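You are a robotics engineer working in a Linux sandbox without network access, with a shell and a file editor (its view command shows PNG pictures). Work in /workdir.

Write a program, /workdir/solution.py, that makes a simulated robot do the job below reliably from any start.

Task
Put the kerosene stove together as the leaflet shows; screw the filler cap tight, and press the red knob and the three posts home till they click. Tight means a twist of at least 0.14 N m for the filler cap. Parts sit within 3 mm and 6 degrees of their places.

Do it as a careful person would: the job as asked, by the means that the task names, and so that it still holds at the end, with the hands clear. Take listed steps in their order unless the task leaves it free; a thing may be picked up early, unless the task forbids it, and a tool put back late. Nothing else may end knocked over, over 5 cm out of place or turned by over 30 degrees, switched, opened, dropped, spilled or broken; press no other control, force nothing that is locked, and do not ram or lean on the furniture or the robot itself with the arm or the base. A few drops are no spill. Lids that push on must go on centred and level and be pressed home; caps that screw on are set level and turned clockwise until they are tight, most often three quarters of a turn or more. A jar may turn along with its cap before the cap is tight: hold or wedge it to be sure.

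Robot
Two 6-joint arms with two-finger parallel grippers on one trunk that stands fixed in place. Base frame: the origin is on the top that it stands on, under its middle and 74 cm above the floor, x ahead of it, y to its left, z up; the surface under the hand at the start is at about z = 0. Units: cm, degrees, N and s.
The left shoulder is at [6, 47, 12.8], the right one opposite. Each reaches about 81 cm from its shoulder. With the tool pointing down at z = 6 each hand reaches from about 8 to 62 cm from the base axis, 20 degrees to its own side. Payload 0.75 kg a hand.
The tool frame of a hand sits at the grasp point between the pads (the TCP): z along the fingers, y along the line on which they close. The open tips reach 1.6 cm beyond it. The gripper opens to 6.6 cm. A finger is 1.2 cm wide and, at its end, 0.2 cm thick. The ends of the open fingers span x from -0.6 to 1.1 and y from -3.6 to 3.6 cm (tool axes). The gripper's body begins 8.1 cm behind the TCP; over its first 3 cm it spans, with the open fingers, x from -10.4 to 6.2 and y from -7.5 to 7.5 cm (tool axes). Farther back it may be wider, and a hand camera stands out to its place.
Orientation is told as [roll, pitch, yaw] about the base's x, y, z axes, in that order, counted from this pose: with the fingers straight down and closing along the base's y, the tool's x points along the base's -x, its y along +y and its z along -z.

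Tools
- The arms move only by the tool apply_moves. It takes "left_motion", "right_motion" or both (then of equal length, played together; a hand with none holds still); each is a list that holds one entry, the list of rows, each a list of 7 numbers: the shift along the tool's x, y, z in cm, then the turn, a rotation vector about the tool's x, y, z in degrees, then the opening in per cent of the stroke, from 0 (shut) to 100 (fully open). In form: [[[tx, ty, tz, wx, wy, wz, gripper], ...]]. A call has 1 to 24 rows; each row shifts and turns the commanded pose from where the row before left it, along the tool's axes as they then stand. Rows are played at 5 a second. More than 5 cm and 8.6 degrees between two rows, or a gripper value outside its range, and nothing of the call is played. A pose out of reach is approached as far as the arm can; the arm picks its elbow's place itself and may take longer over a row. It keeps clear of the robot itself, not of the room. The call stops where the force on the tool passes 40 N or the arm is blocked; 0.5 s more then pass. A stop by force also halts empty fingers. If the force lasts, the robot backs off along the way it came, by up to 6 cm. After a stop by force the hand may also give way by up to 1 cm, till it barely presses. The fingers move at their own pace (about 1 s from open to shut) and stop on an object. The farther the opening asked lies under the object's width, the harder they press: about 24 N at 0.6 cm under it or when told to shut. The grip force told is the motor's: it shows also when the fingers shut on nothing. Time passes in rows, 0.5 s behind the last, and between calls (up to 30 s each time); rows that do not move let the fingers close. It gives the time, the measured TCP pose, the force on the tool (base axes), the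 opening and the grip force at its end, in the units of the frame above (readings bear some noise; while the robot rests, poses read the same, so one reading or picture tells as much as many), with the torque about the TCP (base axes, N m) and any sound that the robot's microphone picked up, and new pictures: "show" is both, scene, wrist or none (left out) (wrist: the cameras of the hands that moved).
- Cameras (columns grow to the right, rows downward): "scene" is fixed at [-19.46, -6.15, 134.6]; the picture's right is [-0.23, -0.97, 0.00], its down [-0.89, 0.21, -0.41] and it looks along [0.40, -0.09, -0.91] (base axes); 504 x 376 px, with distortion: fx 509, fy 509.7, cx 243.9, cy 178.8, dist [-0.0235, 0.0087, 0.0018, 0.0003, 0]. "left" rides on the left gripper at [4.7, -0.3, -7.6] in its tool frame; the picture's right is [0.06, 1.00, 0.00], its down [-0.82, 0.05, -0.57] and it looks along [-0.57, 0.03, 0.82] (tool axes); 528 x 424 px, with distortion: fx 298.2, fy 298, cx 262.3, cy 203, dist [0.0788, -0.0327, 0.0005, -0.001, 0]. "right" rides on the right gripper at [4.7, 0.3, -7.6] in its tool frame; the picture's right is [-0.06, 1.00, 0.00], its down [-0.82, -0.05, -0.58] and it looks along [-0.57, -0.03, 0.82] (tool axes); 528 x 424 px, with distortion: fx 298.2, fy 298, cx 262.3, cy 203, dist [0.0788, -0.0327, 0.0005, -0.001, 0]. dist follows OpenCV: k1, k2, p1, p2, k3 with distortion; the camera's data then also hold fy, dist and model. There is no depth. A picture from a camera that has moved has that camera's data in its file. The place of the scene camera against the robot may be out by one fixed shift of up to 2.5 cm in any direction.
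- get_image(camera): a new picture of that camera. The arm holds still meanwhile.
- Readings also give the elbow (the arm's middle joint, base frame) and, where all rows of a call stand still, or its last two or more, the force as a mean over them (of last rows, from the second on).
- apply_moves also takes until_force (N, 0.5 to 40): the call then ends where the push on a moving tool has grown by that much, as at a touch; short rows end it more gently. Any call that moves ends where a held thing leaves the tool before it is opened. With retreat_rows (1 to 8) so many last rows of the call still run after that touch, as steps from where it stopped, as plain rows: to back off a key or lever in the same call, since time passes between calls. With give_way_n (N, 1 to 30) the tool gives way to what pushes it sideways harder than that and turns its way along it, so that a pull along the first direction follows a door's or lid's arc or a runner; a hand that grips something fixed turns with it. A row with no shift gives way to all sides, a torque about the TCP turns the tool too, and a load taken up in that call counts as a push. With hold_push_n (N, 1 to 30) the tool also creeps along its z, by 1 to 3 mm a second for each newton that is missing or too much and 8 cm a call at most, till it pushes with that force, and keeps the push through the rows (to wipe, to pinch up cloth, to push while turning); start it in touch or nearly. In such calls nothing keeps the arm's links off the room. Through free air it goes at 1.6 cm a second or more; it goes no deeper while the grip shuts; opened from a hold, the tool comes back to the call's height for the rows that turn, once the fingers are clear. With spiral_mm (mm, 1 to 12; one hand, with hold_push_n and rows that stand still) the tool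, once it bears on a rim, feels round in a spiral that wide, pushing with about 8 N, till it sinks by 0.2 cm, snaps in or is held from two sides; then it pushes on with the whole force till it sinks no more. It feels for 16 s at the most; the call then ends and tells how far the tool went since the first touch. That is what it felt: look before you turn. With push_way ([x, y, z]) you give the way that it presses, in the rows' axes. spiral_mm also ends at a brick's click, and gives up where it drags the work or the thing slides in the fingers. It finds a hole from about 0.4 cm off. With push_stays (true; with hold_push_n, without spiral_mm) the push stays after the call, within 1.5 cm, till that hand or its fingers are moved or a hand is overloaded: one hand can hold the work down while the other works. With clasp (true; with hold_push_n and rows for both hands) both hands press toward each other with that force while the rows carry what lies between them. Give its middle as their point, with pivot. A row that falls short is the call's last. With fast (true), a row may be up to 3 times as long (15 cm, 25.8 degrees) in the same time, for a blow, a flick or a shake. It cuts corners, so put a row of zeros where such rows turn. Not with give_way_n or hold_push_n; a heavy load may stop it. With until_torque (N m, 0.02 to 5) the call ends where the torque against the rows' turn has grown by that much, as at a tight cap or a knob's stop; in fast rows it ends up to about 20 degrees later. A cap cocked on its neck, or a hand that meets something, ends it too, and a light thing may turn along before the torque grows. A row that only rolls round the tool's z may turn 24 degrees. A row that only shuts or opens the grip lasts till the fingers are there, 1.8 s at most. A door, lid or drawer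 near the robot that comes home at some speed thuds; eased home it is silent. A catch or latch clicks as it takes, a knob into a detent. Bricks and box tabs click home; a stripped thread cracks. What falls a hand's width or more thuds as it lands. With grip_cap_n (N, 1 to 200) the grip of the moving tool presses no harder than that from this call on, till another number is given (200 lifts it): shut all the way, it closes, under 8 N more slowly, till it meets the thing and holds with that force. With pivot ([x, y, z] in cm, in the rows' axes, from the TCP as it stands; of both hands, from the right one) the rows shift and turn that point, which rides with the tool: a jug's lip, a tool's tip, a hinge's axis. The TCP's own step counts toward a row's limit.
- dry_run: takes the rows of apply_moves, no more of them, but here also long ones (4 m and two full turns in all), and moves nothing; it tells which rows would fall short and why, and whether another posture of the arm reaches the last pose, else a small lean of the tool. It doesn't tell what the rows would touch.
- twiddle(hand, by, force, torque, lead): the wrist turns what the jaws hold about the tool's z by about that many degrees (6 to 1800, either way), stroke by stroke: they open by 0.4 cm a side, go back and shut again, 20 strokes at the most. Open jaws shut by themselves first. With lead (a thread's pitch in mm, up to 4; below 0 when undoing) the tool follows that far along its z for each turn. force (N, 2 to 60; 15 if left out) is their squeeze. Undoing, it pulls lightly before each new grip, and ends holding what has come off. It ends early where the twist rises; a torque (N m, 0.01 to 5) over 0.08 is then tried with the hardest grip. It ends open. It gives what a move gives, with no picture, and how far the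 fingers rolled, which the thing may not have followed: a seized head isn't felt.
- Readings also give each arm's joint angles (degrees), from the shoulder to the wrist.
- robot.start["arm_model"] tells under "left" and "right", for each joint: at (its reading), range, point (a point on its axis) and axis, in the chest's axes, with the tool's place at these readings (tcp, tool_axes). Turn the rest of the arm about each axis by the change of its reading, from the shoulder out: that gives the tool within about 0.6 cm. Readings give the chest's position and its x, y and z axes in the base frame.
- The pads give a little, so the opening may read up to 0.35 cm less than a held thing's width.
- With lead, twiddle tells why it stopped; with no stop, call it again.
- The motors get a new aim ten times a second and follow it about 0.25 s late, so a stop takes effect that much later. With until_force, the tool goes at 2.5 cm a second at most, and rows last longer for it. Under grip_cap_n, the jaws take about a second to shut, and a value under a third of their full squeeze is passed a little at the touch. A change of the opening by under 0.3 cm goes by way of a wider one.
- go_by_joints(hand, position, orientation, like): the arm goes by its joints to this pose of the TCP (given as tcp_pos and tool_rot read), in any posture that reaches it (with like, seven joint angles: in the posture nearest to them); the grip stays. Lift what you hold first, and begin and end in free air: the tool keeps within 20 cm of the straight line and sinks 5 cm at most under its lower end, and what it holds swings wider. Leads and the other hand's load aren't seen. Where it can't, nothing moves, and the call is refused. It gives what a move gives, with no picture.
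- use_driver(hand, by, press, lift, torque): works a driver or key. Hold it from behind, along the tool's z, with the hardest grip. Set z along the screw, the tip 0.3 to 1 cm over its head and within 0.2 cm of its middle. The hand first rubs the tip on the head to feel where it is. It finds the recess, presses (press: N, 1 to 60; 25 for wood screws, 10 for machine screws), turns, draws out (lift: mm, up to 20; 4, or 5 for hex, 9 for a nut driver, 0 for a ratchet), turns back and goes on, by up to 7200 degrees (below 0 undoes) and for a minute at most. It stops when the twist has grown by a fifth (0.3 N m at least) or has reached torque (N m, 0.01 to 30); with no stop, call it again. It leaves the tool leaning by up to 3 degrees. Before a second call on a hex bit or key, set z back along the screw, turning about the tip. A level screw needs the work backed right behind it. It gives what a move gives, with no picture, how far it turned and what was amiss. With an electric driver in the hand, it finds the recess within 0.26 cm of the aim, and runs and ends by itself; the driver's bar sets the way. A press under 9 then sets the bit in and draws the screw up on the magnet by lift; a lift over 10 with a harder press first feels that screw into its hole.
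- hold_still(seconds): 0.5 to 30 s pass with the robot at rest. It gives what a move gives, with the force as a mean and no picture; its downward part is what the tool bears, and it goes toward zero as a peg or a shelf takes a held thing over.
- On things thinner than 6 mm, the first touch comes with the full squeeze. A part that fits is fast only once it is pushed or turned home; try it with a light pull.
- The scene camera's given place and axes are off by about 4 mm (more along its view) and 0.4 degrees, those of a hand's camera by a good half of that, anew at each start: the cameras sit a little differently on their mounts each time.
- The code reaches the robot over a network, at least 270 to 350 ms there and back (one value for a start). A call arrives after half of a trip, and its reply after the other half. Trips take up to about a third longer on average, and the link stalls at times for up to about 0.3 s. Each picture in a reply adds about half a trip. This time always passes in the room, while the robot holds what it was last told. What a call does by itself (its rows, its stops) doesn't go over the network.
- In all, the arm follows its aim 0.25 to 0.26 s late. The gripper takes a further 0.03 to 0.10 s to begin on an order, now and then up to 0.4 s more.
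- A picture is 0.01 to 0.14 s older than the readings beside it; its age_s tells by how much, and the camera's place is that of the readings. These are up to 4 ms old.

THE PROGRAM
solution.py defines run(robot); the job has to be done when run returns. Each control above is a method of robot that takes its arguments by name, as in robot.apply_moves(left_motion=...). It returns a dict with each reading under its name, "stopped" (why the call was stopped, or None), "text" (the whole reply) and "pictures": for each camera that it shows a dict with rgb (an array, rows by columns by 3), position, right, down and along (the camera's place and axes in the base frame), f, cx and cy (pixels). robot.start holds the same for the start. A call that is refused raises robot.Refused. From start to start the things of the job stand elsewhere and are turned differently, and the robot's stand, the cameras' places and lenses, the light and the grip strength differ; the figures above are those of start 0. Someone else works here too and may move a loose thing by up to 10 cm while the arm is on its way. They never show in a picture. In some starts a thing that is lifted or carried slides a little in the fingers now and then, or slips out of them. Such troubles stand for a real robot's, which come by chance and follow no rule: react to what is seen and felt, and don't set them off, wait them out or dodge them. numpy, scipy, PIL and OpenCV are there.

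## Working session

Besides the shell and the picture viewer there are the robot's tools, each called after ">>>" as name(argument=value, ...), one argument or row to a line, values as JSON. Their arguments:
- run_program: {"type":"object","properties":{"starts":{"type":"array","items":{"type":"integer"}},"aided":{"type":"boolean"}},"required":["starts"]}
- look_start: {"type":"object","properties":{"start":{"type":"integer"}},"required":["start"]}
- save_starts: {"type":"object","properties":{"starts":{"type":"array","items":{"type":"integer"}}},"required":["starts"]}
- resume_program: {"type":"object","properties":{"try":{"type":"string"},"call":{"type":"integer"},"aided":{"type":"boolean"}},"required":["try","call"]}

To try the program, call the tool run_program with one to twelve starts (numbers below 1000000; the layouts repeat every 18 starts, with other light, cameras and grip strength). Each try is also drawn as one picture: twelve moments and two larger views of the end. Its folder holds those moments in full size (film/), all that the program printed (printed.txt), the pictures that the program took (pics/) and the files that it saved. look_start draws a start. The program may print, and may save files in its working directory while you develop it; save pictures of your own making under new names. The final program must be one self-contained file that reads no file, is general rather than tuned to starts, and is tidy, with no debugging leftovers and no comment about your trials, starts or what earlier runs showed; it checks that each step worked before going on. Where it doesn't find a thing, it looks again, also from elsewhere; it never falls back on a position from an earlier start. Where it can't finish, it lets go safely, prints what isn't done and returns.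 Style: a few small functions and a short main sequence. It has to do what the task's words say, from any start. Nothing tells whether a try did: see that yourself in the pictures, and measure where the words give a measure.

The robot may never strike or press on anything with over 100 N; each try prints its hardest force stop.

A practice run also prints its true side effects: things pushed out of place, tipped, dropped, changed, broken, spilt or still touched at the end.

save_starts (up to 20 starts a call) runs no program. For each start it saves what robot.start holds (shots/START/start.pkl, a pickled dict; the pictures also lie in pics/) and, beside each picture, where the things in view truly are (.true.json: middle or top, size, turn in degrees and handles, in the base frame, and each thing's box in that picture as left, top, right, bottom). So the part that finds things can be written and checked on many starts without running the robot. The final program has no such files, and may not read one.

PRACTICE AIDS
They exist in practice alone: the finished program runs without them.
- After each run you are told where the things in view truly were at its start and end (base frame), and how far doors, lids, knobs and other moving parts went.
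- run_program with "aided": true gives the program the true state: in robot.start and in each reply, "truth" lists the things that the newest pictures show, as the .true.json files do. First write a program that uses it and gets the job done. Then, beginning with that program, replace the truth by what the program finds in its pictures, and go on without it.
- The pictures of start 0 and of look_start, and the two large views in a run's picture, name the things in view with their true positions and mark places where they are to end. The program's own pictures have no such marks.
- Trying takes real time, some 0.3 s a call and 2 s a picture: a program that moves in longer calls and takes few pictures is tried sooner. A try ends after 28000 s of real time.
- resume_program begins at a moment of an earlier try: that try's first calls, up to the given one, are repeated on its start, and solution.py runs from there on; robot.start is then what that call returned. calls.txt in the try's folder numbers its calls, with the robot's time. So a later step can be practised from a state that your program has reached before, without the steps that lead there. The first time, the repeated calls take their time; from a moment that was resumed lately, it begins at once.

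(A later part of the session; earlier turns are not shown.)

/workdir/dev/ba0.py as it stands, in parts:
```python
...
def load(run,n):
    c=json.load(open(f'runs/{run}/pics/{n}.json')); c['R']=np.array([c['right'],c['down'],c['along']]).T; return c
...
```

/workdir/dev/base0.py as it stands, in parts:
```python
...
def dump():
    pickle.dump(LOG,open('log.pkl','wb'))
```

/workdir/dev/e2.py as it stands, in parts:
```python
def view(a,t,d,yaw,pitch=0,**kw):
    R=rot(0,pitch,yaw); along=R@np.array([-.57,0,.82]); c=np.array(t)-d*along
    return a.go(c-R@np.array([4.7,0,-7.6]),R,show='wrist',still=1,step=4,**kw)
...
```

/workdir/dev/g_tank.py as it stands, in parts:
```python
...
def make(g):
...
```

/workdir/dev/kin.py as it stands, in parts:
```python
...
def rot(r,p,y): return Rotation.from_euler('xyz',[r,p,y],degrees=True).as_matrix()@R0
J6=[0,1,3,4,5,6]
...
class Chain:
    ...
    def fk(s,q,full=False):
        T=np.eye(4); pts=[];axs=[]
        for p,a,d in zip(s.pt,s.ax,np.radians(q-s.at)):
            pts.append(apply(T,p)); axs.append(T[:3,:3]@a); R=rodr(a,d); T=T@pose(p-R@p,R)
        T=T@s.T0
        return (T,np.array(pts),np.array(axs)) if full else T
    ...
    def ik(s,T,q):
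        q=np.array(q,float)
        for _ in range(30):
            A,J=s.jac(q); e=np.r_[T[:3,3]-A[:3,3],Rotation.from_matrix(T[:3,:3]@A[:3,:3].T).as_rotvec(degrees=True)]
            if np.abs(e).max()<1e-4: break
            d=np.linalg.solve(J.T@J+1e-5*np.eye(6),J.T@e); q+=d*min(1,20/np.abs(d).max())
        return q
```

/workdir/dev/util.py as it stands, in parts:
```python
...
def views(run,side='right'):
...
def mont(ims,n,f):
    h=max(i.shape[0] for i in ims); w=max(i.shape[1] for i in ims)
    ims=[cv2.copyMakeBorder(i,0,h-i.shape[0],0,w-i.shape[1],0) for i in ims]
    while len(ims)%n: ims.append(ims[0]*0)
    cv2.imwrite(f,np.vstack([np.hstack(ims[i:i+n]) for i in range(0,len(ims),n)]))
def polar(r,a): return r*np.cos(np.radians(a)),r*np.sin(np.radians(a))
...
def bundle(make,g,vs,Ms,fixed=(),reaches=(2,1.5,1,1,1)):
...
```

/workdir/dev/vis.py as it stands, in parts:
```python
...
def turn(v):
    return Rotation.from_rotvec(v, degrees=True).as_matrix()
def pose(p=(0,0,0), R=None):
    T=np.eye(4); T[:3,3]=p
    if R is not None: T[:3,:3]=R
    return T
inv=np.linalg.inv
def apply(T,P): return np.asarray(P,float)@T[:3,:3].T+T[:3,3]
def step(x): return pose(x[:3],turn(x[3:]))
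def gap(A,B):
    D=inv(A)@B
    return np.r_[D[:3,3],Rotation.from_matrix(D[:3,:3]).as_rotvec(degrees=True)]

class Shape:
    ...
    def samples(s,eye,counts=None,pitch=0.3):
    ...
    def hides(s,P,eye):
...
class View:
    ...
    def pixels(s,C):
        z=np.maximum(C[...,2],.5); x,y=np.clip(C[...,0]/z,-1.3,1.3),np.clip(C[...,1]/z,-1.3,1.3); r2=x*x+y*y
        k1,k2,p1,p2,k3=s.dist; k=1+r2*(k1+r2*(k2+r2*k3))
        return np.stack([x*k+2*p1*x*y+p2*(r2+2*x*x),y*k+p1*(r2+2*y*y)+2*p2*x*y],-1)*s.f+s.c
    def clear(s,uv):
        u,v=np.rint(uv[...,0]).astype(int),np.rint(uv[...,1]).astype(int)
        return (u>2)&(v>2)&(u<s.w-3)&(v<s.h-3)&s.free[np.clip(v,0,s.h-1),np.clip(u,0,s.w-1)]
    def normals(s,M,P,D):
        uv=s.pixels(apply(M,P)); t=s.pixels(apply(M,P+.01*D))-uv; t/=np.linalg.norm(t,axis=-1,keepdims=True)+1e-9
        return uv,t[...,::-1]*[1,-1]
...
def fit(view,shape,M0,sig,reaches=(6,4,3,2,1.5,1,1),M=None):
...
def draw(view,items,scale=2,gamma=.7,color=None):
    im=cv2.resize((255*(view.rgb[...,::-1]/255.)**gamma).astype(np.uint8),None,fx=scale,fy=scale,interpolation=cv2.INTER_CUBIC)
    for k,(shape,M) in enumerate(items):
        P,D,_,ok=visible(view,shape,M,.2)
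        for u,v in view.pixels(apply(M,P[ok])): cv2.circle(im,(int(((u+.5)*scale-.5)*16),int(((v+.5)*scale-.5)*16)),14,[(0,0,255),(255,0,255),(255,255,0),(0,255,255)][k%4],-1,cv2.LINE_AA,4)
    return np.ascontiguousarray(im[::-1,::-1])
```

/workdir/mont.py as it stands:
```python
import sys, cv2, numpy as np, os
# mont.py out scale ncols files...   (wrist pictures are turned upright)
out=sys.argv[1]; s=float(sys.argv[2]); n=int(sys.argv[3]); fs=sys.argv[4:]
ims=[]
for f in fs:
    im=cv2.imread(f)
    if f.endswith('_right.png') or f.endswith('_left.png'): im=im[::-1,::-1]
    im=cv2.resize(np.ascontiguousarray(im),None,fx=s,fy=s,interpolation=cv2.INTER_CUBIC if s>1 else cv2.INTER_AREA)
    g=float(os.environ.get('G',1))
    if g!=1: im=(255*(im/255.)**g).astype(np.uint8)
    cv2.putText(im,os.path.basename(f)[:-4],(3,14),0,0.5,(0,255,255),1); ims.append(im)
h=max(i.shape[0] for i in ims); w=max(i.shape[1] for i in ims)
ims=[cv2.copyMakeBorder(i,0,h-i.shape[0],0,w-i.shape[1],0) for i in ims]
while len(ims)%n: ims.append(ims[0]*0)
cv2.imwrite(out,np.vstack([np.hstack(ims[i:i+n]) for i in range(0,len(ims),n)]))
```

```bash
cd /workdir
cat >> dev/vis.py <<'E'

def edge_maps(view,spread):
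    key=('maps',spread)
    if key not in view.__dict__:
        out=[]
        for a in np.arange(12)*np.pi/12:
            c,s=np.float32(np.cos(a)),np.float32(np.sin(a))
            e=np.sqrt(np.maximum(((view.gx*c+view.gy*s)**2-2*(view.gx*s-view.gy*c)**2).sum(-1),0))
            e=e/(e+.04)
            if spread: e=cv2.GaussianBlur(cv2.dilate(e,np.ones((2*spread+1,)*2,np.uint8)),(0,0),.6*spread)
            out.append(e)
        view.__dict__[key]=np.array(out)
    return view.__dict__[key]

def scores(view,shape,M,shifts,spread=1):
    eye=inv(M)[:3,3]; P,D,_=shape.samples(eye,pitch=.5); ok=~shape.hides(P,eye); P,D=P[ok],D[ok]
    _,n=view.normals(M,P,D); k=np.rint(np.arctan2(n[:,1],n[:,0])*12/np.pi).astype(int)%12
    uv=view.pixels((apply(M,P)[None]+(shifts@M[:3,:3].T)[:,None]).astype(np.float32)); ok=view.clear(uv)
    u,v=np.clip(np.rint(uv[...,0]).astype(int),0,view.w-1),np.clip(np.rint(uv[...,1]).astype(int),0,view.h-1)
    e=edge_maps(view,spread)[k[None],v,u]*ok
    return (e.sum(1)+.25*.2*len(P))/(ok.sum(1)+.2*len(P))
def grid(r,d):
    a=np.arange(-round(r/d),round(r/d)+1)*d; x,y=np.meshgrid(a,a); return np.c_[x.ravel(),y.ravel(),0*x.ravel()]
E
cat > dev/shapes.py <<'E'
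from util import *
def tank():
    R=[];W=[];L=[]
    def cyl(x,y,r,z0,z1): R.extend([(x,y,z0,r),(x,y,z1,r)]); W.append((x,y,r,z0,z1)); L.append((x,y,z1,0,r-.05))
    for a in range(30,390,60):
        x,y=polar(3.4,a); cyl(x,y,.95,5,6.8); R.append((x,y,6.65,.63)); L[-1]=(x,y,6.6,0,.95)
    for a in (60,180,300):
        x,y=polar(8.1,a); cyl(x,y,.98,5,6.2); R.append((x,y,6.05,.62)); L[-1]=(x,y,6.0,0,.98)
    cyl(0,0,1.41,5,8.53)
    x,y=polar(7.9,120); cyl(x,y,.99,5.2,6.25); R[-2]=(x,y,5.02,1.24)
    x,y=polar(7.9,-120); cyl(x,y,.8,5,5.38); cyl(x,y,.28,5.38,6.36)
    R+=[(0,0,4.95,9.62),(0,0,.5,9.85)]; W+=[(0,0,9.62,0,4.95)]; L+=[(0,0,4.9,0,9.6)]
    return Shape(R,W,plates=L)
TANK=tank()
E
cat > dev/pnp5.py <<'E'
from shapes import *; from kin import *
import glob
out={}
for run in ['005_start1','005_start7','005_start13','005_start15','005_start22','005_start27']:
    L=pickle.load(open(f'/workdir/runs/{run}/log.pkl','rb')); st=L[0]['start']
    t=[t for t in st['truth'] if t['name']=='stove tank'][0]; To=pose([*t['centre'][:2],0],turn([0,0,t['yaw']+90]))
    res=[]
    for v in views(run):
        M0=inv(v.read)@To; best=(0,)
        G=grid(3,.2)
        for yaw in (-4,0,4):
            Mi=M0@step([0,0,0,0,0,yaw]); sc=scores(v,TANK,Mi,G,2); 
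            M,s,H=fit(v,TANK,M0,[2,2,1.5,4,4,4],(5,4,3,2,1.5,1,1),Mi@pose(G[sc.argmax()]))
            if s>best[0]: best=(s,M,H)
        res.append(dict(s=best[0],M=best[1],H=best[2],read=v.read,r={k:x for k,x in v.r.items() if k!='pictures'},cmd=v.cmd))
    out[run]=(st,To,res); print(run,np.array([r['s'] for r in res]))
pickle.dump(out,open('pnp5.pkl','wb'))
E
cd dev; time python3 pnp5.py
```

```text
005_start1 [0.64 0.67 0.65 0.6  0.65 0.59 0.6  0.66 0.67 0.6  0.67 0.68 0.66 0.64 0.66 0.65 0.63 0.68 0.69 0.69 0.61 0.65 0.63 0.66 0.68 0.64 0.63 0.69 0.6  0.67 0.69 0.6  0.69 0.68 0.61 0.68]
005_start7 [0.59 0.62 0.59 0.54 0.59 0.53 0.53 0.55 0.62 0.51 0.58 0.61 0.62 0.6  0.61 0.59 0.56 0.61 0.62 0.64 0.55 0.57 0.6  0.56 0.64 0.57 0.58 0.64 0.53 0.59 0.66 0.54 0.63 0.62 0.58 0.59]
005_start13 [0.58 0.65 0.64 0.59 0.64 0.57 0.6  0.65 0.64 0.55 0.61 0.63 0.66 0.57 0.66 0.58 0.63 0.65 0.66 0.66 0.56 0.62 0.62 0.51 0.65 0.59 0.57 0.65 0.58 0.63 0.7  0.55 0.63 0.66 0.6  0.66]
005_start15 [0.65 0.68 0.71 0.61 0.67 0.6  0.63 0.68 0.69 0.61 0.66 0.67 0.68 0.65 0.7  0.64 0.67 0.68 0.69 0.7  0.64 0.65 0.65 0.63 0.7  0.65 0.66 0.69 0.63 0.68 0.74 0.63 0.67 0.7  0.65 0.7 ]
005_start22 [0.66 0.7  0.7  0.65 0.69 0.65 0.65 0.69 0.71 0.64 0.69 0.67 0.7  0.66 0.7  0.66 0.67 0.7  0.71 0.72 0.65 0.68 0.65 0.68 0.72 0.68 0.68 0.72 0.66 0.7  0.75 0.63 0.7  0.72 0.66 0.69]
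005_start27 [0.66 0.69 0.7  0.64 0.69 0.63 0.66 0.7  0.72 0.65 0.71 0.72 0.7  0.68 0.71 0.68 0.68 0.71 0.71 0.72 0.66 0.68 0.68 0.66 0.72 0.66 0.67 0.7  0.65 0.67 0.75 0.65 0.72 0.73 0.69 0.7 ]
real	1m16.479s
user	1m11.619s
sys	0m2.488s
```

```bash
cd /workdir/dev; cat > an5.py <<'E'
from util import *; from kin import *
D=pickle.load(open('pnp5.pkl','rb'))
for run,(st,To,res) in D.items():
    ch=Chain(st,'right'); p=st['pictures']['right']; v=View(p); Tt=pose(st['right_tcp_pos'],rot(*st['right_tool_rot']))
    X=inv(Tt)@v.read
    Xs=[inv(pose(r['r']['right_tcp_pos'],rot(*r['r']['right_tool_rot'])))@r['read'] for r in res]
    X=X@step(np.mean([gap(X,x) for x in Xs],0))
    print(run,'mount',X[:3,3],X[:3,:3].T.ravel().round(4).tolist())
    E=[];Q=[];dQ=[]
    for r in res:
        Tc=To@inv(r['M']); q=ch.ik(r['read']@inv(X),np.array(r['r']['right_joint angles'])[J6]); qt=ch.ik(Tc@inv(X),q)
        A=r['read']@inv(X); B=Tc@inv(X)
        E.append(np.r_[B[:3,3]-A[:3,3],Rotation.from_matrix(B[:3,:3]@A[:3,:3].T).as_rotvec(degrees=True)]); Q.append(q); dQ.append(qt-q)
    E,Q,dQ=map(np.array,(E,Q,dQ))
    print(' tcp err mean',E.mean(0),'sd',E.std(0)); print(' dq mean',dQ.mean(0),'sd',dQ.std(0))
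    if run.endswith('15'):
        for i in range(36): print(Q[i].round(0),np.sign(Q[i]-Q[i-1]).astype(int),dQ[i],E[i,:3])
E
python3 an5.py
```

```text
005_start1 mount [ 4.73  0.26 -7.58] [-0.0589, 0.9983, -0.0009, -0.8169, -0.0487, -0.5748, -0.5738, -0.0331, 0.8183]
 tcp err mean [ 0.2  -0.32 -0.03 -2.59  0.74 -0.15] sd [0.27 0.09 0.16 0.24 0.83 0.25]
 dq mean [ 0.39  1.34 -1.23 -1.8   2.02  0.95] sd [0.42 0.21 0.37 0.26 0.47 0.53]
005_start7 mount [ 4.74  0.29 -7.58] [-0.0604, 0.9982, -0.0002, -0.8167, -0.0496, -0.5749, -0.5739, -0.0346, 0.8182]
 tcp err mean [-0.08 -0.08  0.27 -0.47  0.57  1.17] sd [0.14 0.19 0.14 0.67 0.4  0.17]
 dq mean [-0.05  0.31 -0.96  0.11  1.52 -1.26] sd [0.49 0.46 0.69 0.43 0.51 0.53]
005_start13 mount [ 4.66  0.27 -7.58] [-0.0601, 0.9982, -0.0006, -0.8164, -0.0494, -0.5753, -0.5743, -0.0341, 0.8179]
 tcp err mean [-0.49  0.22 -0.22  2.55  1.25 -0.46] sd [0.19 0.15 0.13 0.56 0.64 0.37]
 dq mean [-0.62 -0.85  1.52  2.75 -1.68 -0.8 ] sd [0.53 0.34 0.52 0.49 0.54 0.64]
005_start15 mount [ 4.66  0.26 -7.58] [-0.0581, 0.9983, 0.0001, -0.8175, -0.0475, -0.574, -0.573, -0.0335, 0.8189]
 tcp err mean [-0.38  0.57 -0.03  1.41 -1.22 -4.72] sd [0.13 0.29 0.11 1.33 0.63 0.41]
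 dq mean [ 1.14 -0.88  1.14 -0.3  -2.23  6.08] sd [0.45 0.46 0.68 0.33 0.31 0.55]
[ 63.  -3. 106. -10.  76.  76.] [ 1 -1  1 -1 -1  1] [ 1.28 -0.37  0.62 -0.33 -2.38  6.17] [-0.37  0.84 -0.06]
[ 50.  -6. 101.   9.  79.  81.] [-1 -1 -1  1  1  1] [ 0.8  -0.86  0.85 -0.   -2.62  5.51] [-0.1   0.61  0.17]
[ 48.  -1. 104.  -2.  78.  14.] [-1  1  1 -1 -1 -1] [ 1.51 -0.89  1.11 -0.25 -2.    6.54] [-0.52  0.64 -0.03]
[ 46. -28. 129.  -0.  60.  -6.] [-1 -1  1  1 -1 -1] [ 2.38 -1.07  1.08 -1.2  -1.83  7.58] [-0.52  0.56  0.04]
[ 39.  -9. 103.  15.  90.  18.] [-1  1 -1  1  1  1] [ 1.29 -1.02  0.95 -0.01 -2.17  6.24] [-0.33  0.59  0.01]
[ 42. -21. 132.   1.  49. -21.] [ 1 -1  1 -1 -1 -1] [ 1.77 -1.24  1.25 -0.92 -1.8   7.2 ] [-0.53  0.44  0.1 ]
[  23.    5.   95.   13.   83. -107.] [-1  1 -1  1  1 -1] [ 0.17 -1.28  1.89 -0.44 -2.03  5.01] [-0.19 -0.14 -0.18]
[ 38.  20.  80.   1.  95. -84.] [ 1  1 -1 -1  1  1] [ 0.6  -1.7   2.39 -0.44 -2.33  5.54] [-0.39  0.03 -0.04]
[ 51.  -5. 112.  -5.  66.  38.] [ 1 -1  1 -1 -1  1] [ 1.46 -0.75  0.9  -0.29 -2.15  6.32] [-0.45  0.74  0.06]
[ 71.  31.  57. -13. 109. 104.] [ 1  1 -1 -1  1  1] [ 0.83  0.15 -0.22 -0.12 -1.96  5.77] [-0.28  0.94 -0.2 ]
[ 60.   3. 102.  -8.  72.  93.] [-1 -1  1  1 -1 -1] [ 1.11 -0.35  0.36 -0.51 -2.18  5.93] [-0.21  0.85  0.12]
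[ 56.   3. 104.  -5.  74.  53.] [-1  1  1  1  1 -1] [ 1.28 -0.64  0.88 -0.13 -2.32  6.11] [-0.44  0.76 -0.03]
[ 36.  -2. 105.   9.  81.  -5.] [-1 -1  1  1  1 -1] [ 1.21 -1.17  1.28 -0.14 -2.04  6.23] [-0.39  0.49 -0.01]
[ 64.  -0. 102. -10.  84.  39.] [ 1  1 -1 -1  1  1] [ 1.3  -0.6   0.87  0.13 -2.17  6.12] [-0.57  0.7  -0.14]
[ 49.   1.  92.  -4. 100.  -6.] [-1  1 -1  1  1 -1] [ 1.24 -1.01  1.26  0.09 -1.9   6.38] [-0.51  0.5  -0.14]
[ 63.  -2. 110. -11.  63.  80.] [ 1 -1  1 -1 -1  1] [ 1.34 -0.43  0.57 -0.57 -2.25  6.24] [-0.43  0.85  0.13]
[54. 21. 75.  4. 95. 93.] [-1  1 -1  1  1  1] [ 0.88 -0.72  1.2  -0.35 -3.06  5.64] [-0.14  0.73 -0.21]
[ 35.  16.  79.   6. 102. -45.] [-1 -1  1  1  1 -1] [ 0.91 -1.47  1.86 -0.26 -1.97  5.96] [-0.48  0.3  -0.02]
[49.  4. 88.  8. 92. 43.] [ 1 -1  1  1 -1  1] [ 1.07 -0.54  0.56  0.1  -2.07  6.02] [-0.29  0.76  0.03]
[47.  5. 94.  3. 91. 23.] [-1  1  1 -1 -1 -1] [ 1.22 -0.91  1.11  0.13 -2.25  6.35] [-0.45  0.67 -0.09]
[ 62. -14. 127. -18.  48.  61.] [ 1 -1  1 -1 -1  1] [ 1.93 -0.43  0.56 -1.15 -1.71  7.16] [-0.65  0.85  0.18]
[ 36.  -4. 103.   0.  74. -73.] [-1  1 -1  1  1 -1] [ 0.5  -1.43  1.86 -0.18 -1.99  5.6 ] [-0.36  0.06 -0.06]
[ 51.  -6. 110.   5.  70.  67.] [ 1 -1  1  1 -1  1] [ 1.33 -0.65  0.84 -0.5  -2.67  6.07] [-0.2   0.72  0.02]
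[ 70.   9.  92. -14.  88.  98.] [ 1  1 -1 -1  1  1] [ 0.9  -0.2   0.3  -0.07 -2.28  5.65] [-0.31  0.87 -0.12]
[52.  7. 95. -3. 84. 30.] [-1 -1  1  1 -1 -1] [ 1.16 -0.76  0.96  0.09 -2.11  6.02] [-0.45  0.69 -0.05]
[ 36.  -4. 109.   2.  71. -49.] [-1 -1  1  1 -1 -1] [ 0.88 -1.5   1.94 -0.22 -2.24  5.84] [-0.45  0.21 -0.09]
[ 51. -12. 114.  -2.  71.  19.] [ 1 -1  1 -1 -1  1] [ 1.79 -0.78  0.91 -0.52 -2.    6.79] [-0.5   0.69  0.01]
[ 49.   7. 100.   5.  77.  32.] [-1  1 -1  1  1  1] [ 1.19 -0.81  1.   -0.05 -2.31  6.05] [-0.39  0.67  0.  ]
[  21.   33.   61.   19.  107. -103.] [-1  1 -1  1  1 -1] [ 0.19 -2.01  3.53 -0.58 -3.02  4.78] [-0.35 -0.08 -0.29]
[ 32.  -3. 100.   6.  87. -43.] [ 1 -1  1 -1 -1  1] [ 0.77 -1.64  2.06 -0.04 -2.32  5.73] [-0.45  0.21 -0.15]
[ 43.  -1. 109.  11.  64.  64.] [ 1  1  1  1 -1  1] [ 1.05 -0.81  0.93 -0.24 -2.62  5.8 ] [-0.12  0.62  0.14]
[ 64.  -6. 118. -20.  64.  53.] [ 1 -1  1 -1 -1 -1] [ 1.63 -0.39  0.72 -0.5  -1.93  6.64] [-0.6   0.82 -0.07]
[ 54.  -1. 111.  -3.  61.  79.] [-1  1 -1  1 -1  1] [ 1.2  -0.55  0.69 -0.48 -2.42  6.08] [-0.25  0.78  0.13]
[50. 12. 87.  7. 89. 54.] [-1  1 -1  1  1 -1] [ 0.92 -0.77  1.06  0.11 -2.59  5.87] [-0.28  0.7  -0.09]
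[ 59. -11. 110.  -1.  73.  60.] [ 1 -1  1 -1 -1  1] [ 1.55 -0.61  0.88 -0.54 -2.63  6.47] [-0.37  0.77 -0.01]
[ 32.  19.  69.   3. 106. -74.] [-1  1 -1  1  1 -1] [ 0.54 -1.4   2.04 -0.34 -1.95  5.55] [-0.32  0.13 -0.08]
005_start22 mount [ 4.75  0.29 -7.58] [-0.0595, 0.9982, -0.0006, -0.8172, -0.049, -0.5743, -0.5733, -0.0337, 0.8186]
 tcp err mean [-0.19 -0.22  0.4   1.13  1.64 -2.35] sd [0.24 0.09 0.14 0.28 0.19 0.26]
 dq mean [-1.02 -0.45 -0.26  2.03  0.99  1.01] sd [0.36 0.5  0.59 0.19 0.38 0.31]
005_start27 mount [ 4.68  0.25 -7.58] [-0.0602, 0.9982, 0.0005, -0.8165, -0.049, -0.5753, -0.5742, -0.035, 0.818]
 tcp err mean [ 0.16  0.21 -0.34 -1.22 -1.89  2.1 ] sd [0.1  0.08 0.09 0.27 0.32 0.31]
 dq mean [ 1.23  0.39  0.25 -2.36 -0.95 -0.39] sd [0.18 0.19 0.2  0.25 0.18 0.29]
```

```bash
cd /workdir/dev; cat > an5b.py <<'E'
from util import *; from kin import *
D=pickle.load(open('pnp5.pkl','rb'))
def torque(ch,q):
    T,p,a=ch.fk(q,True)
    coms=[(1,(p[1]+p[2])/2,.8),(2,(p[2]+p[4])/2,.7),(4,p[5],.9)]
    return np.array([sum(m*np.cross(c-p[j],[0,0,-9.81])@a[j]/100 for k,c,m in coms if k>=j) for j in range(6)])
for run,(st,To,res) in D.items():
    ch=Chain(st,'right')
    Xs=[inv(pose(r['r']['right_tcp_pos'],rot(*r['r']['right_tool_rot'])))@r['read'] for r in res]
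    X=Xs[0]@step(np.mean([gap(Xs[0],x) for x in Xs],0))
    Q=np.array([ch.ik(r['read']@inv(X),np.array(r['r']['right_joint angles'])[J6]) for r in res])
    tau=np.array([torque(ch,q) for q in Q]); S=np.sign(np.diff(Q,axis=0,prepend=Q[:1]))
    def err(x):
        out=[]
        for r,q,t,s in zip(res,Q,tau,S):
            Tt=ch.fk(q+x[:6]+x[15:21]*t+x[21:27]*s)@step(x[6:12]); Tm=To@step(np.r_[x[12:14],0,0,0,x[14]])@inv(r['M'])@inv(X)
            out.append(gap(Tm,Tt))
        return np.array(out)
    print(run)
    for name,pr in [('joint+tool',[0,0]),('+flex',[1,0]),('+flex+play',[1,1])]:
        sig=np.r_[[2]*6,[.3]*3,[3]*3,.05,.05,.4,[1*pr[0]+1e-6]*6,[.3*pr[1]+1e-6]*6]
        s=least_squares(lambda y:np.r_[(err(y*sig)/[.04,.04,.04,.15,.15,.15]).ravel(),y],np.zeros(27),loss='soft_l1'); x=s.x*sig
        print('  ',name,'rms',np.round(err(x).std(0),3).tolist(),'dq',x[:6],'tool',x[6:12],'flex',x[15:21] if pr[0] else '','play',x[21:] if pr[1] else '')
E
python3 an5b.py
```

```text
005_start1
   joint+tool rms [0.036, 0.053, 0.1, 0.169, 0.229, 0.122] dq [ 0.76  0.03  0.47 -1.77  1.65  0.31] tool [ 0.06  0.26 -0.2  -0.05  0.06  0.71] flex  play 
   +flex rms [0.037, 0.051, 0.1, 0.166, 0.234, 0.124] dq [ 0.71  0.17  0.06 -1.77  1.53  0.3 ] tool [ 0.06  0.26 -0.25 -0.04  0.09  0.7 ] flex [-0.   -0.01  0.12 -0.5  -0.35  0.  ] play 
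   +flex+play rms [0.036, 0.051, 0.1, 0.166, 0.235, 0.101] dq [ 0.69  0.2   0.02 -1.77  1.53  0.3 ] tool [ 0.06  0.26 -0.25 -0.03  0.1   0.69] flex [-0.   -0.01  0.12 -0.57 -0.36  0.  ] play [-0.02 -0.    0.   -0.01  0.   -0.08]
005_start7
   joint+tool rms [0.035, 0.05, 0.1, 0.214, 0.255, 0.149] dq [-0.32  0.18 -0.07  0.35  0.91 -0.44] tool [ 0.25  0.21 -0.35  0.17 -0.43 -1.02] flex  play 
   +flex rms [0.036, 0.049, 0.099, 0.213, 0.261, 0.142] dq [-0.37  0.42 -0.71  0.36  0.85 -0.43] tool [ 0.24  0.21 -0.4   0.18 -0.4  -0.99] flex [-0.   -0.02  0.15 -0.51 -0.23  0.  ] play 
   +flex+play rms [0.035, 0.05, 0.092, 0.217, 0.266, 0.136] dq [-0.35  0.42 -0.79  0.37  0.83 -0.43] tool [ 0.25  0.21 -0.41  0.18 -0.41 -1.  ] flex [-0.   -0.03  0.2  -0.59 -0.31 -0.  ] play [ 0.01  0.   -0.05 -0.02 -0.04 -0.05]
005_start13
   joint+tool rms [0.076, 0.088, 0.134, 0.262, 0.312, 0.315] dq [-0.82 -0.29  0.54  2.63 -1.02 -0.45] tool [ 0.17 -0.04  0.14 -0.39 -0.35 -1.05] flex  play 
   +flex rms [0.074, 0.089, 0.137, 0.258, 0.289, 0.316] dq [-0.82 -0.2   1.01  2.64 -0.94 -0.46] tool [ 0.17 -0.05  0.17 -0.4  -0.38 -1.07] flex [-0.   -0.02 -0.14  0.46  0.17  0.  ] play 
   +flex+play rms [0.072, 0.082, 0.133, 0.252, 0.284, 0.246] dq [-0.8  -0.17  1.45  2.66 -1.05 -0.44] tool [ 0.19 -0.04  0.12 -0.39 -0.36 -1.02] flex [-0.   -0.03 -0.23 -0.04  0.11 -0.  ] play [-0.05 -0.06 -0.09 -0.12 -0.05 -0.2 ]
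005_start15
   joint+tool rms [0.035, 0.036, 0.047, 0.129, 0.14, 0.108] dq [ 0.48 -0.32  0.48 -0.43 -2.1   1.23] tool [ 0.13  0.33 -0.02 -0.36  0.1   3.89] flex  play 
   +flex rms [0.033, 0.035, 0.047, 0.136, 0.133, 0.107] dq [ 0.51 -0.38  0.48 -0.42 -2.2   1.22] tool [ 0.13  0.33 -0.06 -0.35  0.11  3.87] flex [ 0.    0.    0.04  0.04 -0.41 -0.  ] play 
   +flex+play rms [0.034, 0.033, 0.047, 0.137, 0.134, 0.081] dq [ 0.51 -0.34  0.41 -0.41 -2.2   1.22] tool [ 0.13  0.32 -0.06 -0.34  0.11  3.85] flex [ 0.   -0.01  0.06 -0.06 -0.41  0.  ] play [-0.01  0.01 -0.01 -0.03 -0.   -0.07]
005_start22
   joint+tool rms [0.03, 0.041, 0.076, 0.154, 0.195, 0.115] dq [-0.97 -0.04 -0.03  1.99  0.36  0.4 ] tool [ 0.22 -0.11 -0.38 -0.12  0.    0.92] flex  play 
   +flex rms [0.03, 0.04, 0.073, 0.152, 0.192, 0.118] dq [-0.97 -0.1  -0.97  2.    0.27  0.39] tool [ 0.22 -0.11 -0.41 -0.09  0.03  0.91] flex [-0.    0.02  0.27 -0.29 -0.35  0.  ] play 
   +flex+play rms [0.03, 0.039, 0.07, 0.156, 0.188, 0.085] dq [-0.97 -0.04 -1.01  2.    0.25  0.39] tool [ 0.23 -0.12 -0.43 -0.09  0.03  0.89] flex [-0.    0.01  0.28 -0.41 -0.38  0.  ] play [-0.03 -0.   -0.03 -0.03 -0.01 -0.09]
005_start27
   joint+tool rms [0.024, 0.038, 0.065, 0.114, 0.145, 0.086] dq [ 1.11  0.1   0.39 -2.23 -0.76 -0.28] tool [-0.09  0.02  0.1   0.03 -0.13 -0.65] flex  play 
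   +flex rms [0.025, 0.036, 0.067, 0.113, 0.125, 0.09] dq [ 1.13  0.38  0.73 -2.24 -0.91 -0.28] tool [-0.09  0.02  0.02  0.03 -0.11 -0.64] flex [ 0.   -0.04 -0.09 -0.4  -0.29 -0.  ] play 
   +flex+play rms [0.025, 0.036, 0.067, 0.112, 0.127, 0.066] dq [ 1.13  0.38  0.65 -2.23 -0.89 -0.28] tool [-0.09  0.02  0.03  0.03 -0.11 -0.64] flex [ 0.   -0.03 -0.07 -0.44 -0.3   0.  ] play [-0.    0.    0.01 -0.01  0.   -0.06]
```

```bash
cd /workdir/dev; cat > an5c.py <<'E'
from util import *; from kin import *
for run in ['005_start7','005_start1','005_start13','005_start15']:
    L=pickle.load(open(f'/workdir/runs/{run}/log.pkl','rb')); st=L[0]['start']; ch=Chain(st,'right')
    QC=[];QM=[]
    for l in L[2:]:
        r=l['r']; q=np.array(r['right_joint angles'])[J6]
        QC.append(ch.ik(pose(l['cmd'][0],l['cmd'][1]),q)); QM.append(ch.ik(pose(r['right_tcp_pos'],rot(*r['right_tool_rot'])),q))
    QC,QM=np.array(QC),np.array(QM); dC=np.diff(QC,axis=0); dM=np.diff(QM,axis=0); lag=(QM-QC)[1:]
    if run=='005_start7':
        for i in range(46): print('dcmd',dC[i],'dmeas',dM[i],'lag',lag[i], round(L[i+3]['r']['clock']-L[i+2]['r']['clock'],1))
    for name,sl in (('small',slice(0,77)),('large',slice(77,None))):
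        up=[lag[sl][dM[sl][:,j]>.25,j] for j in range(6)]; dn=[lag[sl][dM[sl][:,j]<-.25,j] for j in range(6)]
        print(run,name,'bias',np.array([(u.mean()+d.mean())/2 for u,d in zip(up,dn)]),'half',np.array([(d.mean()-u.mean())/2 for u,d in zip(up,dn)]),'sd',np.array([(u.std()+d.std())/2 for u,d in zip(up,dn)]))
E
python3 an5c.py
```

```text
dcmd [ -0.     0.83  14.23  -0.   -15.06  -0.  ] dmeas [  0.01   0.75  13.16   0.02 -14.81   0.07] lag [-0.16  0.15  0.03  0.14  0.21 -0.28] 1.5
dcmd [ 2.  2. -2.  2.  2.  2.] dmeas [ 2.12  1.78 -0.51  1.62  1.54  2.06] lag [-0.04 -0.07  1.52 -0.24 -0.25 -0.22] 1.1
dcmd [-0.25 -0.25  0.25 -0.25 -0.25 -0.25] dmeas [ 0.03  0.16 -0.26 -0.13 -0.09  0.05] lag [ 0.24  0.34  1.02 -0.11 -0.09  0.08] 1.1
dcmd [-0.25 -0.25  0.25 -0.25 -0.25 -0.25] dmeas [-0.12 -0.05  0.07 -0.13 -0.19 -0.1 ] lag [ 0.37  0.54  0.83  0.01 -0.04  0.23] 1.1
dcmd [-0.25 -0.25  0.25 -0.25 -0.25 -0.25] dmeas [-0.32  0.06 -0.09 -0.15 -0.24 -0.3 ] lag [ 0.31  0.85  0.49  0.1  -0.03  0.18] 1.0
dcmd [-0.25 -0.25  0.25 -0.25 -0.25 -0.25] dmeas [-0.28 -0.05  0.1  -0.22 -0.12 -0.15] lag [0.27 1.05 0.34 0.13 0.09 0.28] 1.1
dcmd [-0.25 -0.25  0.25 -0.25 -0.25 -0.25] dmeas [-0.29  0.04 -0.1  -0.13 -0.02 -0.27] lag [ 0.23  1.34 -0.01  0.25  0.32  0.26] 1.1
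dcmd [-0.25 -0.25  0.25 -0.25 -0.25 -0.25] dmeas [-0.04 -0.06  0.25 -0.64 -0.42 -0.03] lag [ 0.44  1.53 -0.01 -0.14  0.15  0.47] 1.1
dcmd [-0.25 -0.25  0.25 -0.25 -0.25 -0.25] dmeas [-0.35 -0.28  0.43  0.05 -0.45 -0.36] lag [ 0.34  1.49  0.17  0.16 -0.05  0.37] 1.0
dcmd [-0.25 -0.25  0.25 -0.25 -0.25 -0.25] dmeas [-0.44 -0.09  0.11 -0.03 -0.11 -0.44] lag [0.15 1.65 0.03 0.39 0.09 0.18] 1.1
dcmd [-0.25 -0.25  0.25 -0.25 -0.25 -0.25] dmeas [-0.19 -0.35  0.4  -0.45 -0.41 -0.01] lag [ 0.21  1.55  0.17  0.19 -0.06  0.42] 1.1
dcmd [-0.25 -0.25  0.25 -0.25 -0.25 -0.25] dmeas [-0.25 -0.07 -0.06 -0.02  0.03 -0.25] lag [ 0.2   1.73 -0.13  0.42  0.22  0.42] 1.1
dcmd [-0.25 -0.25  0.25 -0.25 -0.25 -0.25] dmeas [-0.16 -0.41  0.42 -0.56 -0.37 -0.55] lag [0.29 1.58 0.04 0.12 0.09 0.12] 1.0
dcmd [-0.25 -0.25  0.25 -0.25 -0.25 -0.25] dmeas [-0.27 -0.4   0.37 -0.34 -0.35 -0.19] lag [ 0.28  1.43  0.15  0.02 -0.    0.17] 1.3
dcmd [ 0.25  0.25 -0.25  0.25  0.25  0.25] dmeas [-0.02 -0.08  0.09  0.21  0.08  0.03] lag [ 0.    1.1   0.49 -0.01 -0.18 -0.05] 1.0
dcmd [ 0.25  0.25 -0.25  0.25  0.25  0.25] dmeas [ 0.03  0.05 -0.08  0.01  0.14  0.02] lag [-0.22  0.9   0.66 -0.26 -0.29 -0.27] 1.1
dcmd [ 0.25  0.25 -0.25  0.25  0.25  0.25] dmeas [ 0.29 -0.05  0.06  0.14  0.39  0.16] lag [-0.18  0.59  0.97 -0.37 -0.15 -0.37] 1.0
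dcmd [ 0.25  0.25 -0.25  0.25  0.25  0.25] dmeas [ 0.36 -0.   -0.02  0.32 -0.    0.8 ] lag [-0.07  0.34  1.2  -0.29 -0.4   0.18] 1.1
dcmd [ 0.25  0.25 -0.25  0.25  0.25  0.25] dmeas [ 0.16  0.15 -0.32  0.23  0.45  0.01] lag [-0.16  0.24  1.13 -0.31 -0.21 -0.06] 1.1
dcmd [ 0.25  0.25 -0.25  0.25  0.25  0.25] dmeas [ 0.42  0.27 -0.27  0.14  0.29  0.39] lag [ 0.    0.26  1.12 -0.41 -0.17  0.08] 1.1
dcmd [ 0.25  0.25 -0.25  0.25  0.25  0.25] dmeas [ 0.    0.5  -0.46  0.56  0.4   0.01] lag [-0.24  0.5   0.91 -0.1  -0.02 -0.16] 1.0
dcmd [ 0.25  0.25 -0.25  0.25  0.25  0.25] dmeas [ 0.25  0.02 -0.08  0.1   0.05  0.04] lag [-0.24  0.27  1.08 -0.25 -0.22 -0.37] 1.1
dcmd [ 0.25  0.25 -0.25  0.25  0.25  0.25] dmeas [0.36 0.1  0.   0.05 0.19 0.36] lag [-0.13  0.13  1.33 -0.45 -0.28 -0.27] 1.0
dcmd [ 0.25  0.25 -0.25  0.25  0.25  0.25] dmeas [ 0.03  0.4  -0.45  0.67  0.38  0.33] lag [-0.35  0.27  1.12 -0.03 -0.15 -0.19] 1.1
dcmd [ 0.25  0.25 -0.25  0.25  0.25  0.25] dmeas [ 0.35  0.13 -0.13  0.05  0.29  0.25] lag [-0.24  0.15  1.24 -0.23 -0.11 -0.19] 1.1
dcmd [ 0.25  0.25 -0.25  0.25  0.25  0.25] dmeas [ 0.2   0.4  -0.47  0.14  0.25  0.18] lag [-0.3   0.3   1.02 -0.34 -0.11 -0.26] 1.0
dcmd [-2. -2.  2. -2. -2. -2.] dmeas [-1.62 -0.61  1.05 -1.47 -1.86 -1.5 ] lag [0.08 1.7  0.06 0.19 0.03 0.24] 1.1
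dcmd [ 0.1   0.25  0.1  -0.39  0.27  0.13] dmeas [-0.01 -0.14  0.23 -0.2   0.02 -0.08] lag [-0.04  1.31  0.2   0.38 -0.21  0.03] 1.4
dcmd [ 0.39  0.21  0.19  0.1   0.33 -0.54] dmeas [ 0.1  -0.01  0.27 -0.36  0.38 -0.24] lag [-0.32  1.09  0.28 -0.07 -0.16  0.33] 1.5
dcmd [-0.24  0.09 -0.05 -0.03 -0.35  0.  ] dmeas [-0.04 -0.05  0.02 -0.04 -0.27 -0.23] lag [-0.13  0.96  0.34 -0.08 -0.08  0.09] 1.5
dcmd [-0.46  1.83  1.46 -3.   -2.88 -0.18] dmeas [-0.34  1.05  1.42 -2.64 -2.77 -0.22] lag [-0.01  0.18  0.3   0.28  0.03  0.06] 1.1
dcmd [ 0.36 -0.15  2.84 -1.   -0.04  3.  ] dmeas [ 0.15  0.15  2.64 -1.38 -0.17  2.58] lag [-0.22  0.47  0.11 -0.1  -0.1  -0.36] 1.4
dcmd [ 0.17 -0.6  -1.4   0.92  0.57 -0.85] dmeas [ 0.03 -0.   -0.33  0.85  0.51 -0.31] lag [-0.36  1.07  1.19 -0.16 -0.16  0.18] 1.5
dcmd [-0.11 -0.99 -0.7   0.75  0.45 -0.67] dmeas [ 0.01 -0.66 -0.61  0.88  0.31 -0.9 ] lag [-0.24  1.4   1.28 -0.03 -0.29 -0.06] 1.5
dcmd [ 0.23 -0.03 -0.73  0.75  0.18  0.08] dmeas [ 0.17 -0.02 -1.05  0.55  0.31  0.04] lag [-0.31  1.41  0.96 -0.23 -0.16 -0.11] 1.5
dcmd [ 0.19 -0.13 -0.72  0.29  0.31 -0.11] dmeas [ 0.26 -0.01 -0.76  0.5   0.52  0.04] lag [-0.23  1.53  0.91 -0.02  0.05  0.05] 1.4
dcmd [-1.78  0.2  -0.9   0.68  1.37 -2.65] dmeas [-1.5  -0.07 -0.51  0.76  1.05 -2.28] lag [ 0.05  1.26  1.3   0.06 -0.27  0.42] 1.1
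dcmd [ 1.09 -0.34 -0.59  0.72  0.14  0.98] dmeas [ 1.05 -0.04 -0.76  0.28  0.18  0.29] lag [ 0.    1.57  1.13 -0.38 -0.23 -0.27] 1.4
dcmd [-2.21 -0.23 -0.57  1.21  0.22 -2.29] dmeas [-1.96 -0.42 -0.33  1.33  0.16 -1.5 ] lag [ 0.25  1.38  1.37 -0.26 -0.29  0.52] 1.5
dcmd [ 1.78  1.   -0.75 -0.2   0.56  1.32] dmeas [ 1.24  0.01 -0.88  0.01  0.66  0.55] lag [-0.29  0.39  1.24 -0.05 -0.18 -0.25] 1.1
dcmd [ 0.48 -0.36 -0.03  1.43 -3.    0.14] dmeas [ 0.49  0.   -0.12  1.13 -2.88  0.31] lag [-0.29  0.76  1.15 -0.35 -0.06 -0.09] 1.0
dcmd [-0.42 -0.05  0.17 -0.18  0.34  0.52] dmeas [ 0.    0.02 -0.06  0.31  0.02 -0.06] lag [ 0.14  0.82  0.92  0.14 -0.38 -0.68] 1.1
dcmd [ 0.66 -1.45 -1.94  2.22  0.14 -0.81] dmeas [ 0.12 -0.69 -1.63  2.08  0.26 -0.11] lag [-0.41  1.58  1.22 -0.   -0.26  0.03] 1.1
dcmd [-0.18  0.75  0.74 -0.84 -0.22  0.71] dmeas [ 0.1  -0.05 -0.05 -0.61  0.14  0.14] lag [-0.13  0.78  0.43  0.22  0.11 -0.54] 1.1
dcmd [ 0.19  0.46  0.11 -1.42  0.51  1.  ] dmeas [ 0.11  0.06 -0.05 -1.56  0.36  1.34] lag [-0.21  0.39  0.26  0.09 -0.04 -0.21] 1.1
dcmd [-1.92  0.79 -0.71 -1.16 -0.3   0.84] dmeas [-1.58  0.85 -0.07 -0.98 -0.1   0.72] lag [ 0.13  0.44  0.9   0.27  0.16 -0.33] 1.4
005_start7 small bias [ 0.04  0.9   0.61 -0.02  0.01  0.05] half [0.19 0.64 0.47 0.13 0.11 0.24] sd [0.11 0.15 0.18 0.13 0.13 0.15]
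005_start7 large bias [0.08 0.84 0.46 0.02 0.1  0.24] half [0.2  0.43 0.49 0.15 0.26 0.42] sd [0.15 0.27 0.41 0.15 0.25 0.22]
005_start1 small bias [0.03 0.69 0.55 0.   0.03 0.05] half [0.31 0.53 0.39 0.12 0.1  0.2 ] sd [0.1  0.11 0.15 0.16 0.16 0.2 ]
005_start1 large bias [ 0.09  0.54  0.53 -0.05  0.03  0.26] half [0.3  0.26 0.55 0.12 0.2  0.37] sd [0.21 0.27 0.19 0.25 0.22 0.29]
005_start13 small bias [ 0.01  0.82  0.75 -0.04 -0.08  0.04] half [0.28 0.58 0.43 0.11 0.1  0.25] sd [0.14 0.18 0.23 0.11 0.22 0.17]
005_start13 large bias [-0.01  0.71  0.72 -0.01 -0.14  0.17] half [0.27 0.36 0.46 0.13 0.15 0.41] sd [0.21 0.27 0.37 0.16 0.23 0.3 ]
005_start15 small bias [ 0.03  0.84  0.63  0.01 -0.03  0.03] half [0.19 0.57 0.51 0.14 0.09 0.21] sd [0.12 0.13 0.22 0.13 0.2  0.2 ]
005_start15 large bias [ 0.06  0.68  0.72  0.01 -0.06  0.22] half [0.18 0.46 0.62 0.14 0.22 0.34] sd [0.11 0.26 0.35 0.16 0.24 0.19]
```

```bash
cd /workdir/dev; cat > g_parts.py <<'E'
from shapes import *; from kin import *
def calibrated(run,seed,idx):
    st=pickle.load(open(f'/workdir/shots/{seed}/start.pkl','rb')); ch=Chain(st,'right'); vs=views(run)
    Xs=[inv(pose(v.r['right_tcp_pos'],rot(*v.r['right_tool_rot'])))@v.read for v in vs]; X=Xs[0]@step(np.mean([gap(Xs[0],x) for x in Xs],0))
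    for v in vs: v.q=ch.ik(v.read@inv(X),np.array(v.r['right_joint angles'])[J6])
    To=pose([33,-18,0]); obs=[]
    for v in idx(vs):
        M0=inv(v.read)@To; best=(0,); G=grid(3,.2)
        for yaw in (-4,0,4):
            Mi=M0@step([0,0,0,0,0,yaw]); sc=scores(v,TANK,Mi,G,2)
            M,s,H=fit(v,TANK,M0,[2,2,1.5,4,4,4],(5,4,3,2,1.5,1,1),Mi@pose(G[sc.argmax()]))
            if s>best[0]: best=(s,M,H)
        obs.append((v.read,v.r,best[1]))
    cam=lambda x,q: ch.fk(q+x[:6])@step(x[6:12])@X
    qs=[ch.ik(rd@inv(X),np.array(r['right_joint angles'])[J6]) for rd,r,M in obs]
    sig=np.r_[[1.5]*6,[.3]*3,[2]*3]
    s=least_squares(lambda y:np.r_[np.ravel([gap(To@inv(o[2]),cam(y*sig,q))/[.04,.04,.04,.15,.15,.15] for o,q in zip(obs,qs)]),y],np.zeros(12),loss='soft_l1')
    for v in vs: v.T=cam(s.x*sig,v.q)
    return vs
def cyl(x,y,r,z0,z1,solid=True): return [(x,y,z0,r),(x,y,z1,r)],[(x,y,r,z0,z1)],[(x,y,z1,0,r-.03)] if solid else []
def join(*parts,lines=()): return Shape(sum([p[0] for p in parts],[]),sum([p[1] for p in parts],[]),lines,sum([p[2] for p in parts],[]))
def ring(g):
    L=[]
    for a in (0,120,240):
        R=turn([0,0,a])
        for s in (-g['t'],g['t']):
            pts=[(g['f0b'],s,g['h']),(g['f0'],s,g['fz0']),(g['f1'],s,g['fz']),(g['f1b'],s,g['h'])]
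            L+=[(R@pts[1],R@pts[2])]
        L+=[(R@(g['f1'],0,g['fz']),R@(g['f1b'],0,g['h']))][:0]
    return join(cyl(0,0,g['R'],0,g['h'],False),cyl(0,0,g['r'],0,g['h'],False),([(*polar(8.1,a),g['h'],g['hr']) for a in (60,180,300)],[],[(0,0,g['h'],g['r'],g['R'])]),lines=L)
def plate(g): return join(cyl(0,0,g['R'],0,g['h'],False),cyl(0,0,g['b'],g['f'],g['bz']),([(0,0,g['h'],g['Ri']),(0,0,g['rz'],g['r1']),(0,0,g['rz'],g['r2'])]+[(*polar(3.4,a),g['f'],g['hr']) for a in range(30,390,60)],[],[(0,0,g['f'],0,g['R'])]))
def spreader(g): return join(cyl(0,0,g['R'],g['z0'],g['z1']),cyl(0,0,g['r'],g['z1'],g['z2']))
def tube(g): return join(cyl(0,0,g['R'],0,g['h'],False),([(0,0,g['h'],g['r'])],[],[]))
def solid(g): return join(cyl(0,0,g['R'],0,g['h']))
RT=[(-4.5,y) for y in (-7.5,-2.5,2.5,7.5)]+[(0,-2.5),(0,2.5)]; RP=[(4.5,y) for y in (-6,0,6)]
def rack(g):
    c=[(g['x0'],-g['y']),(g['x1'],-g['y']),(g['x1'],g['y']),(g['x0'],g['y'])]
    L=[((*c[i],g['h']),(*c[i-1],g['h'])) for i in range(4)]
    P=[]
    for (x,y) in RT: x=g['tx'] if x else g['tm']; P+=[cyl(x,y,g['tr'],g['h'],g['tz']),cyl(x,y,g['wr'],g['tz'],g['wz'])]
    for x,y in RP: P+=[cyl(x,y,g['pr'],g['h'],g['pz']),cyl(x,y,g['nr'],g['pz'],g['nz'])]
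    return join(*P,lines=L)
if __name__=='__main__':
    vs=calibrated('004_start4',4,lambda vs:vs[13:21])
    pickle.dump([(v.r['pictures']['right'],v.T,v.free) for v in vs],open('v4.pkl','wb'))
    vs=calibrated('004_start9',9,lambda vs:views('003_start9')[1:9])
    pickle.dump([(v.r['pictures']['right'],v.T,v.free) for v in vs],open('v9.pkl','wb'))
E
python3 g_parts.py; cat > g2.py <<'E'
from g_parts import *
def ld(f):
    out=[]
    for p,T,fr in pickle.load(open(f,'rb')): v=View(p,T); v.free=fr; out.append(v)
    return out
V4,V9=ld('v4.pkl'),ld('v9.pkl'); ims=[]
def do(name,make,g,fixed,items,reaches=(4,3,3,2,2,1.5,1,1,1)):
    vs=[v for v,*_ in items]
    Ms=[]
    for v,x,y,a in items:
        M=inv(v.T)@pose([x,y,0],turn([0,0,a])); G=grid(.8,.1); M1=M@pose(G[scores(v,make(g),M,G,1).argmax()])
        Ms.append(fit(v,make(g),M,[.3,.3,.1,.3,.3,.3],(3,2,1.5),M1)[0]); print(gap(M,Ms[-1])[:3],end=' ')
    print(); print(name,end=' '); g,Ms=bundle(make,g,vs,Ms,fixed,reaches)
    for i in (0,-1)[-1:]: ims.append(draw(vs[i],[(make(g),Ms[i])],1.5)[60:560,130:660])
do('ring',ring,dict(R=9.5,r=6.3,h=.35,hr=.5,t=.2,f0=4.8,f0b=6,fz0=2.4,f1=9.6,f1b=9.5,fz=2.4),('R','f0','f1','f0b','f1b','fz'),[(V9[i],39.5,-40,0) for i in (5,6,7,8)][::-1]+[(V4[i],38.7,-39.4,0) for i in (5,8,7,6)])
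do('plate',plate,dict(R=6.45,Ri=6.15,h=.9,b=1.9,f=.4,bz=2,r1=4.7,r2=4.95,rz=.8,hr=.7),('R',),[(V4[i],39.6,.9,1) for i in (23,24)])
do('spreader',spreader,dict(R=2.8,z0=.7,z1=1.,r=.7,z2=2.35),('R',),[(V4[i],48.4,-22.3,0) for i in (21,22)])
do('wide',tube,dict(R=4.6,r=4.3,h=7.2),('R',),[(V4[i],43.5,-58.7,0) for i in (0,1,2)]+[(V9[i],39.9,-57.9,0) for i in (2,1,0)])
do('shield',tube,dict(R=6.,r=5.85,h=6),('h',),[(V4[i],27.3,-56.7,0) for i in (3,4)]+[(V9[i],22.1,-55.6,0) for i in (3,4)])
do('rack',rack,dict(x0=-6,x1=6.5,y=9,h=2,tx=-4.5,tm=0,tr=.6,tz=4.7,wr=.5,wz=5.5,pr=.6,pz=12.6,nr=.35,nz=13.7),(),[(V4[i],22.8-4.5*np.cos(np.radians(25)),3.5+4.5*np.sin(np.radians(25)),-25) for i in (25,26)])
mont(ims,3,'/workdir/v/a.png')
E
python3 g2.py
```

```text
[-0.05 -0.11 -0.05] [-0.07  0.12 -0.01] [-0.08 -0.05 -0.02] [ 0.   -0.07  0.06] [-0.19 -0.    0.2 ] [-0.23 -0.22  0.08] [-0.27 -0.06  0.11] [-0.26 -0.11  0.17] 
ring {'R': 9.5, 'r': 6.303, 'h': 0.003, 'hr': 0.465, 't': 0.188, 'f0': 4.8, 'f0b': 6.0, 'fz0': 2.217, 'f1': 9.6, 'f1b': 9.5, 'fz': 2.4} [0.55 0.64 0.61 0.63 0.62 0.56 0.64 0.65]
[ 0.05 -0.08  0.  ] [ 0.05 -0.11 -0.01] 
plate {'R': 6.45, 'Ri': 6.154, 'h': 0.558, 'b': 1.868, 'f': 0.137, 'bz': 1.839, 'r1': 4.696, 'r2': 5.014, 'rz': 0.594, 'hr': 0.732} [0.63 0.59]
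[-0.04 -0.1  -0.05] [-0.04 -0.13 -0.03] 
spreader {'R': 2.8, 'z0': 0.897, 'z1': 0.899, 'r': 0.791, 'z2': 2.268} [0.71 0.7 ]
[-0.3  -0.05 -0.02] [-0.32 -0.02 -0.06] [-0.34 -0.05  0.11] [-0.05  0.14 -0.05] [ 0.05  0.07 -0.05] [ 0.01  0.07 -0.03] 
wide {'R': 4.6, 'r': 4.318, 'h': 7.129} [0.54 0.55 0.66 0.68 0.76 0.68]
[-0.11  0.05 -0.01] [-0.22  0.09  0.11] [ 0.02 -0.08  0.03] [ 0.03 -0.07  0.  ] 
shield {'R': 6.003, 'r': 5.995, 'h': 6.0} [0.62 0.66 0.72 0.75]
[-0.37 -0.03  0.08] [-0.38  0.09 -0.01] 
rack {'x0': -6.113, 'x1': 6.257, 'y': 9.477, 'h': 2.032, 'tx': -4.689, 'tm': -0.169, 'tr': 0.576, 'tz': 4.663, 'wr': 0.513, 'wz': 5.378, 'pr': 0.664, 'pz': 12.656, 'nr': 0.311, 'nz': 13.752} [0.44 0.44]
```

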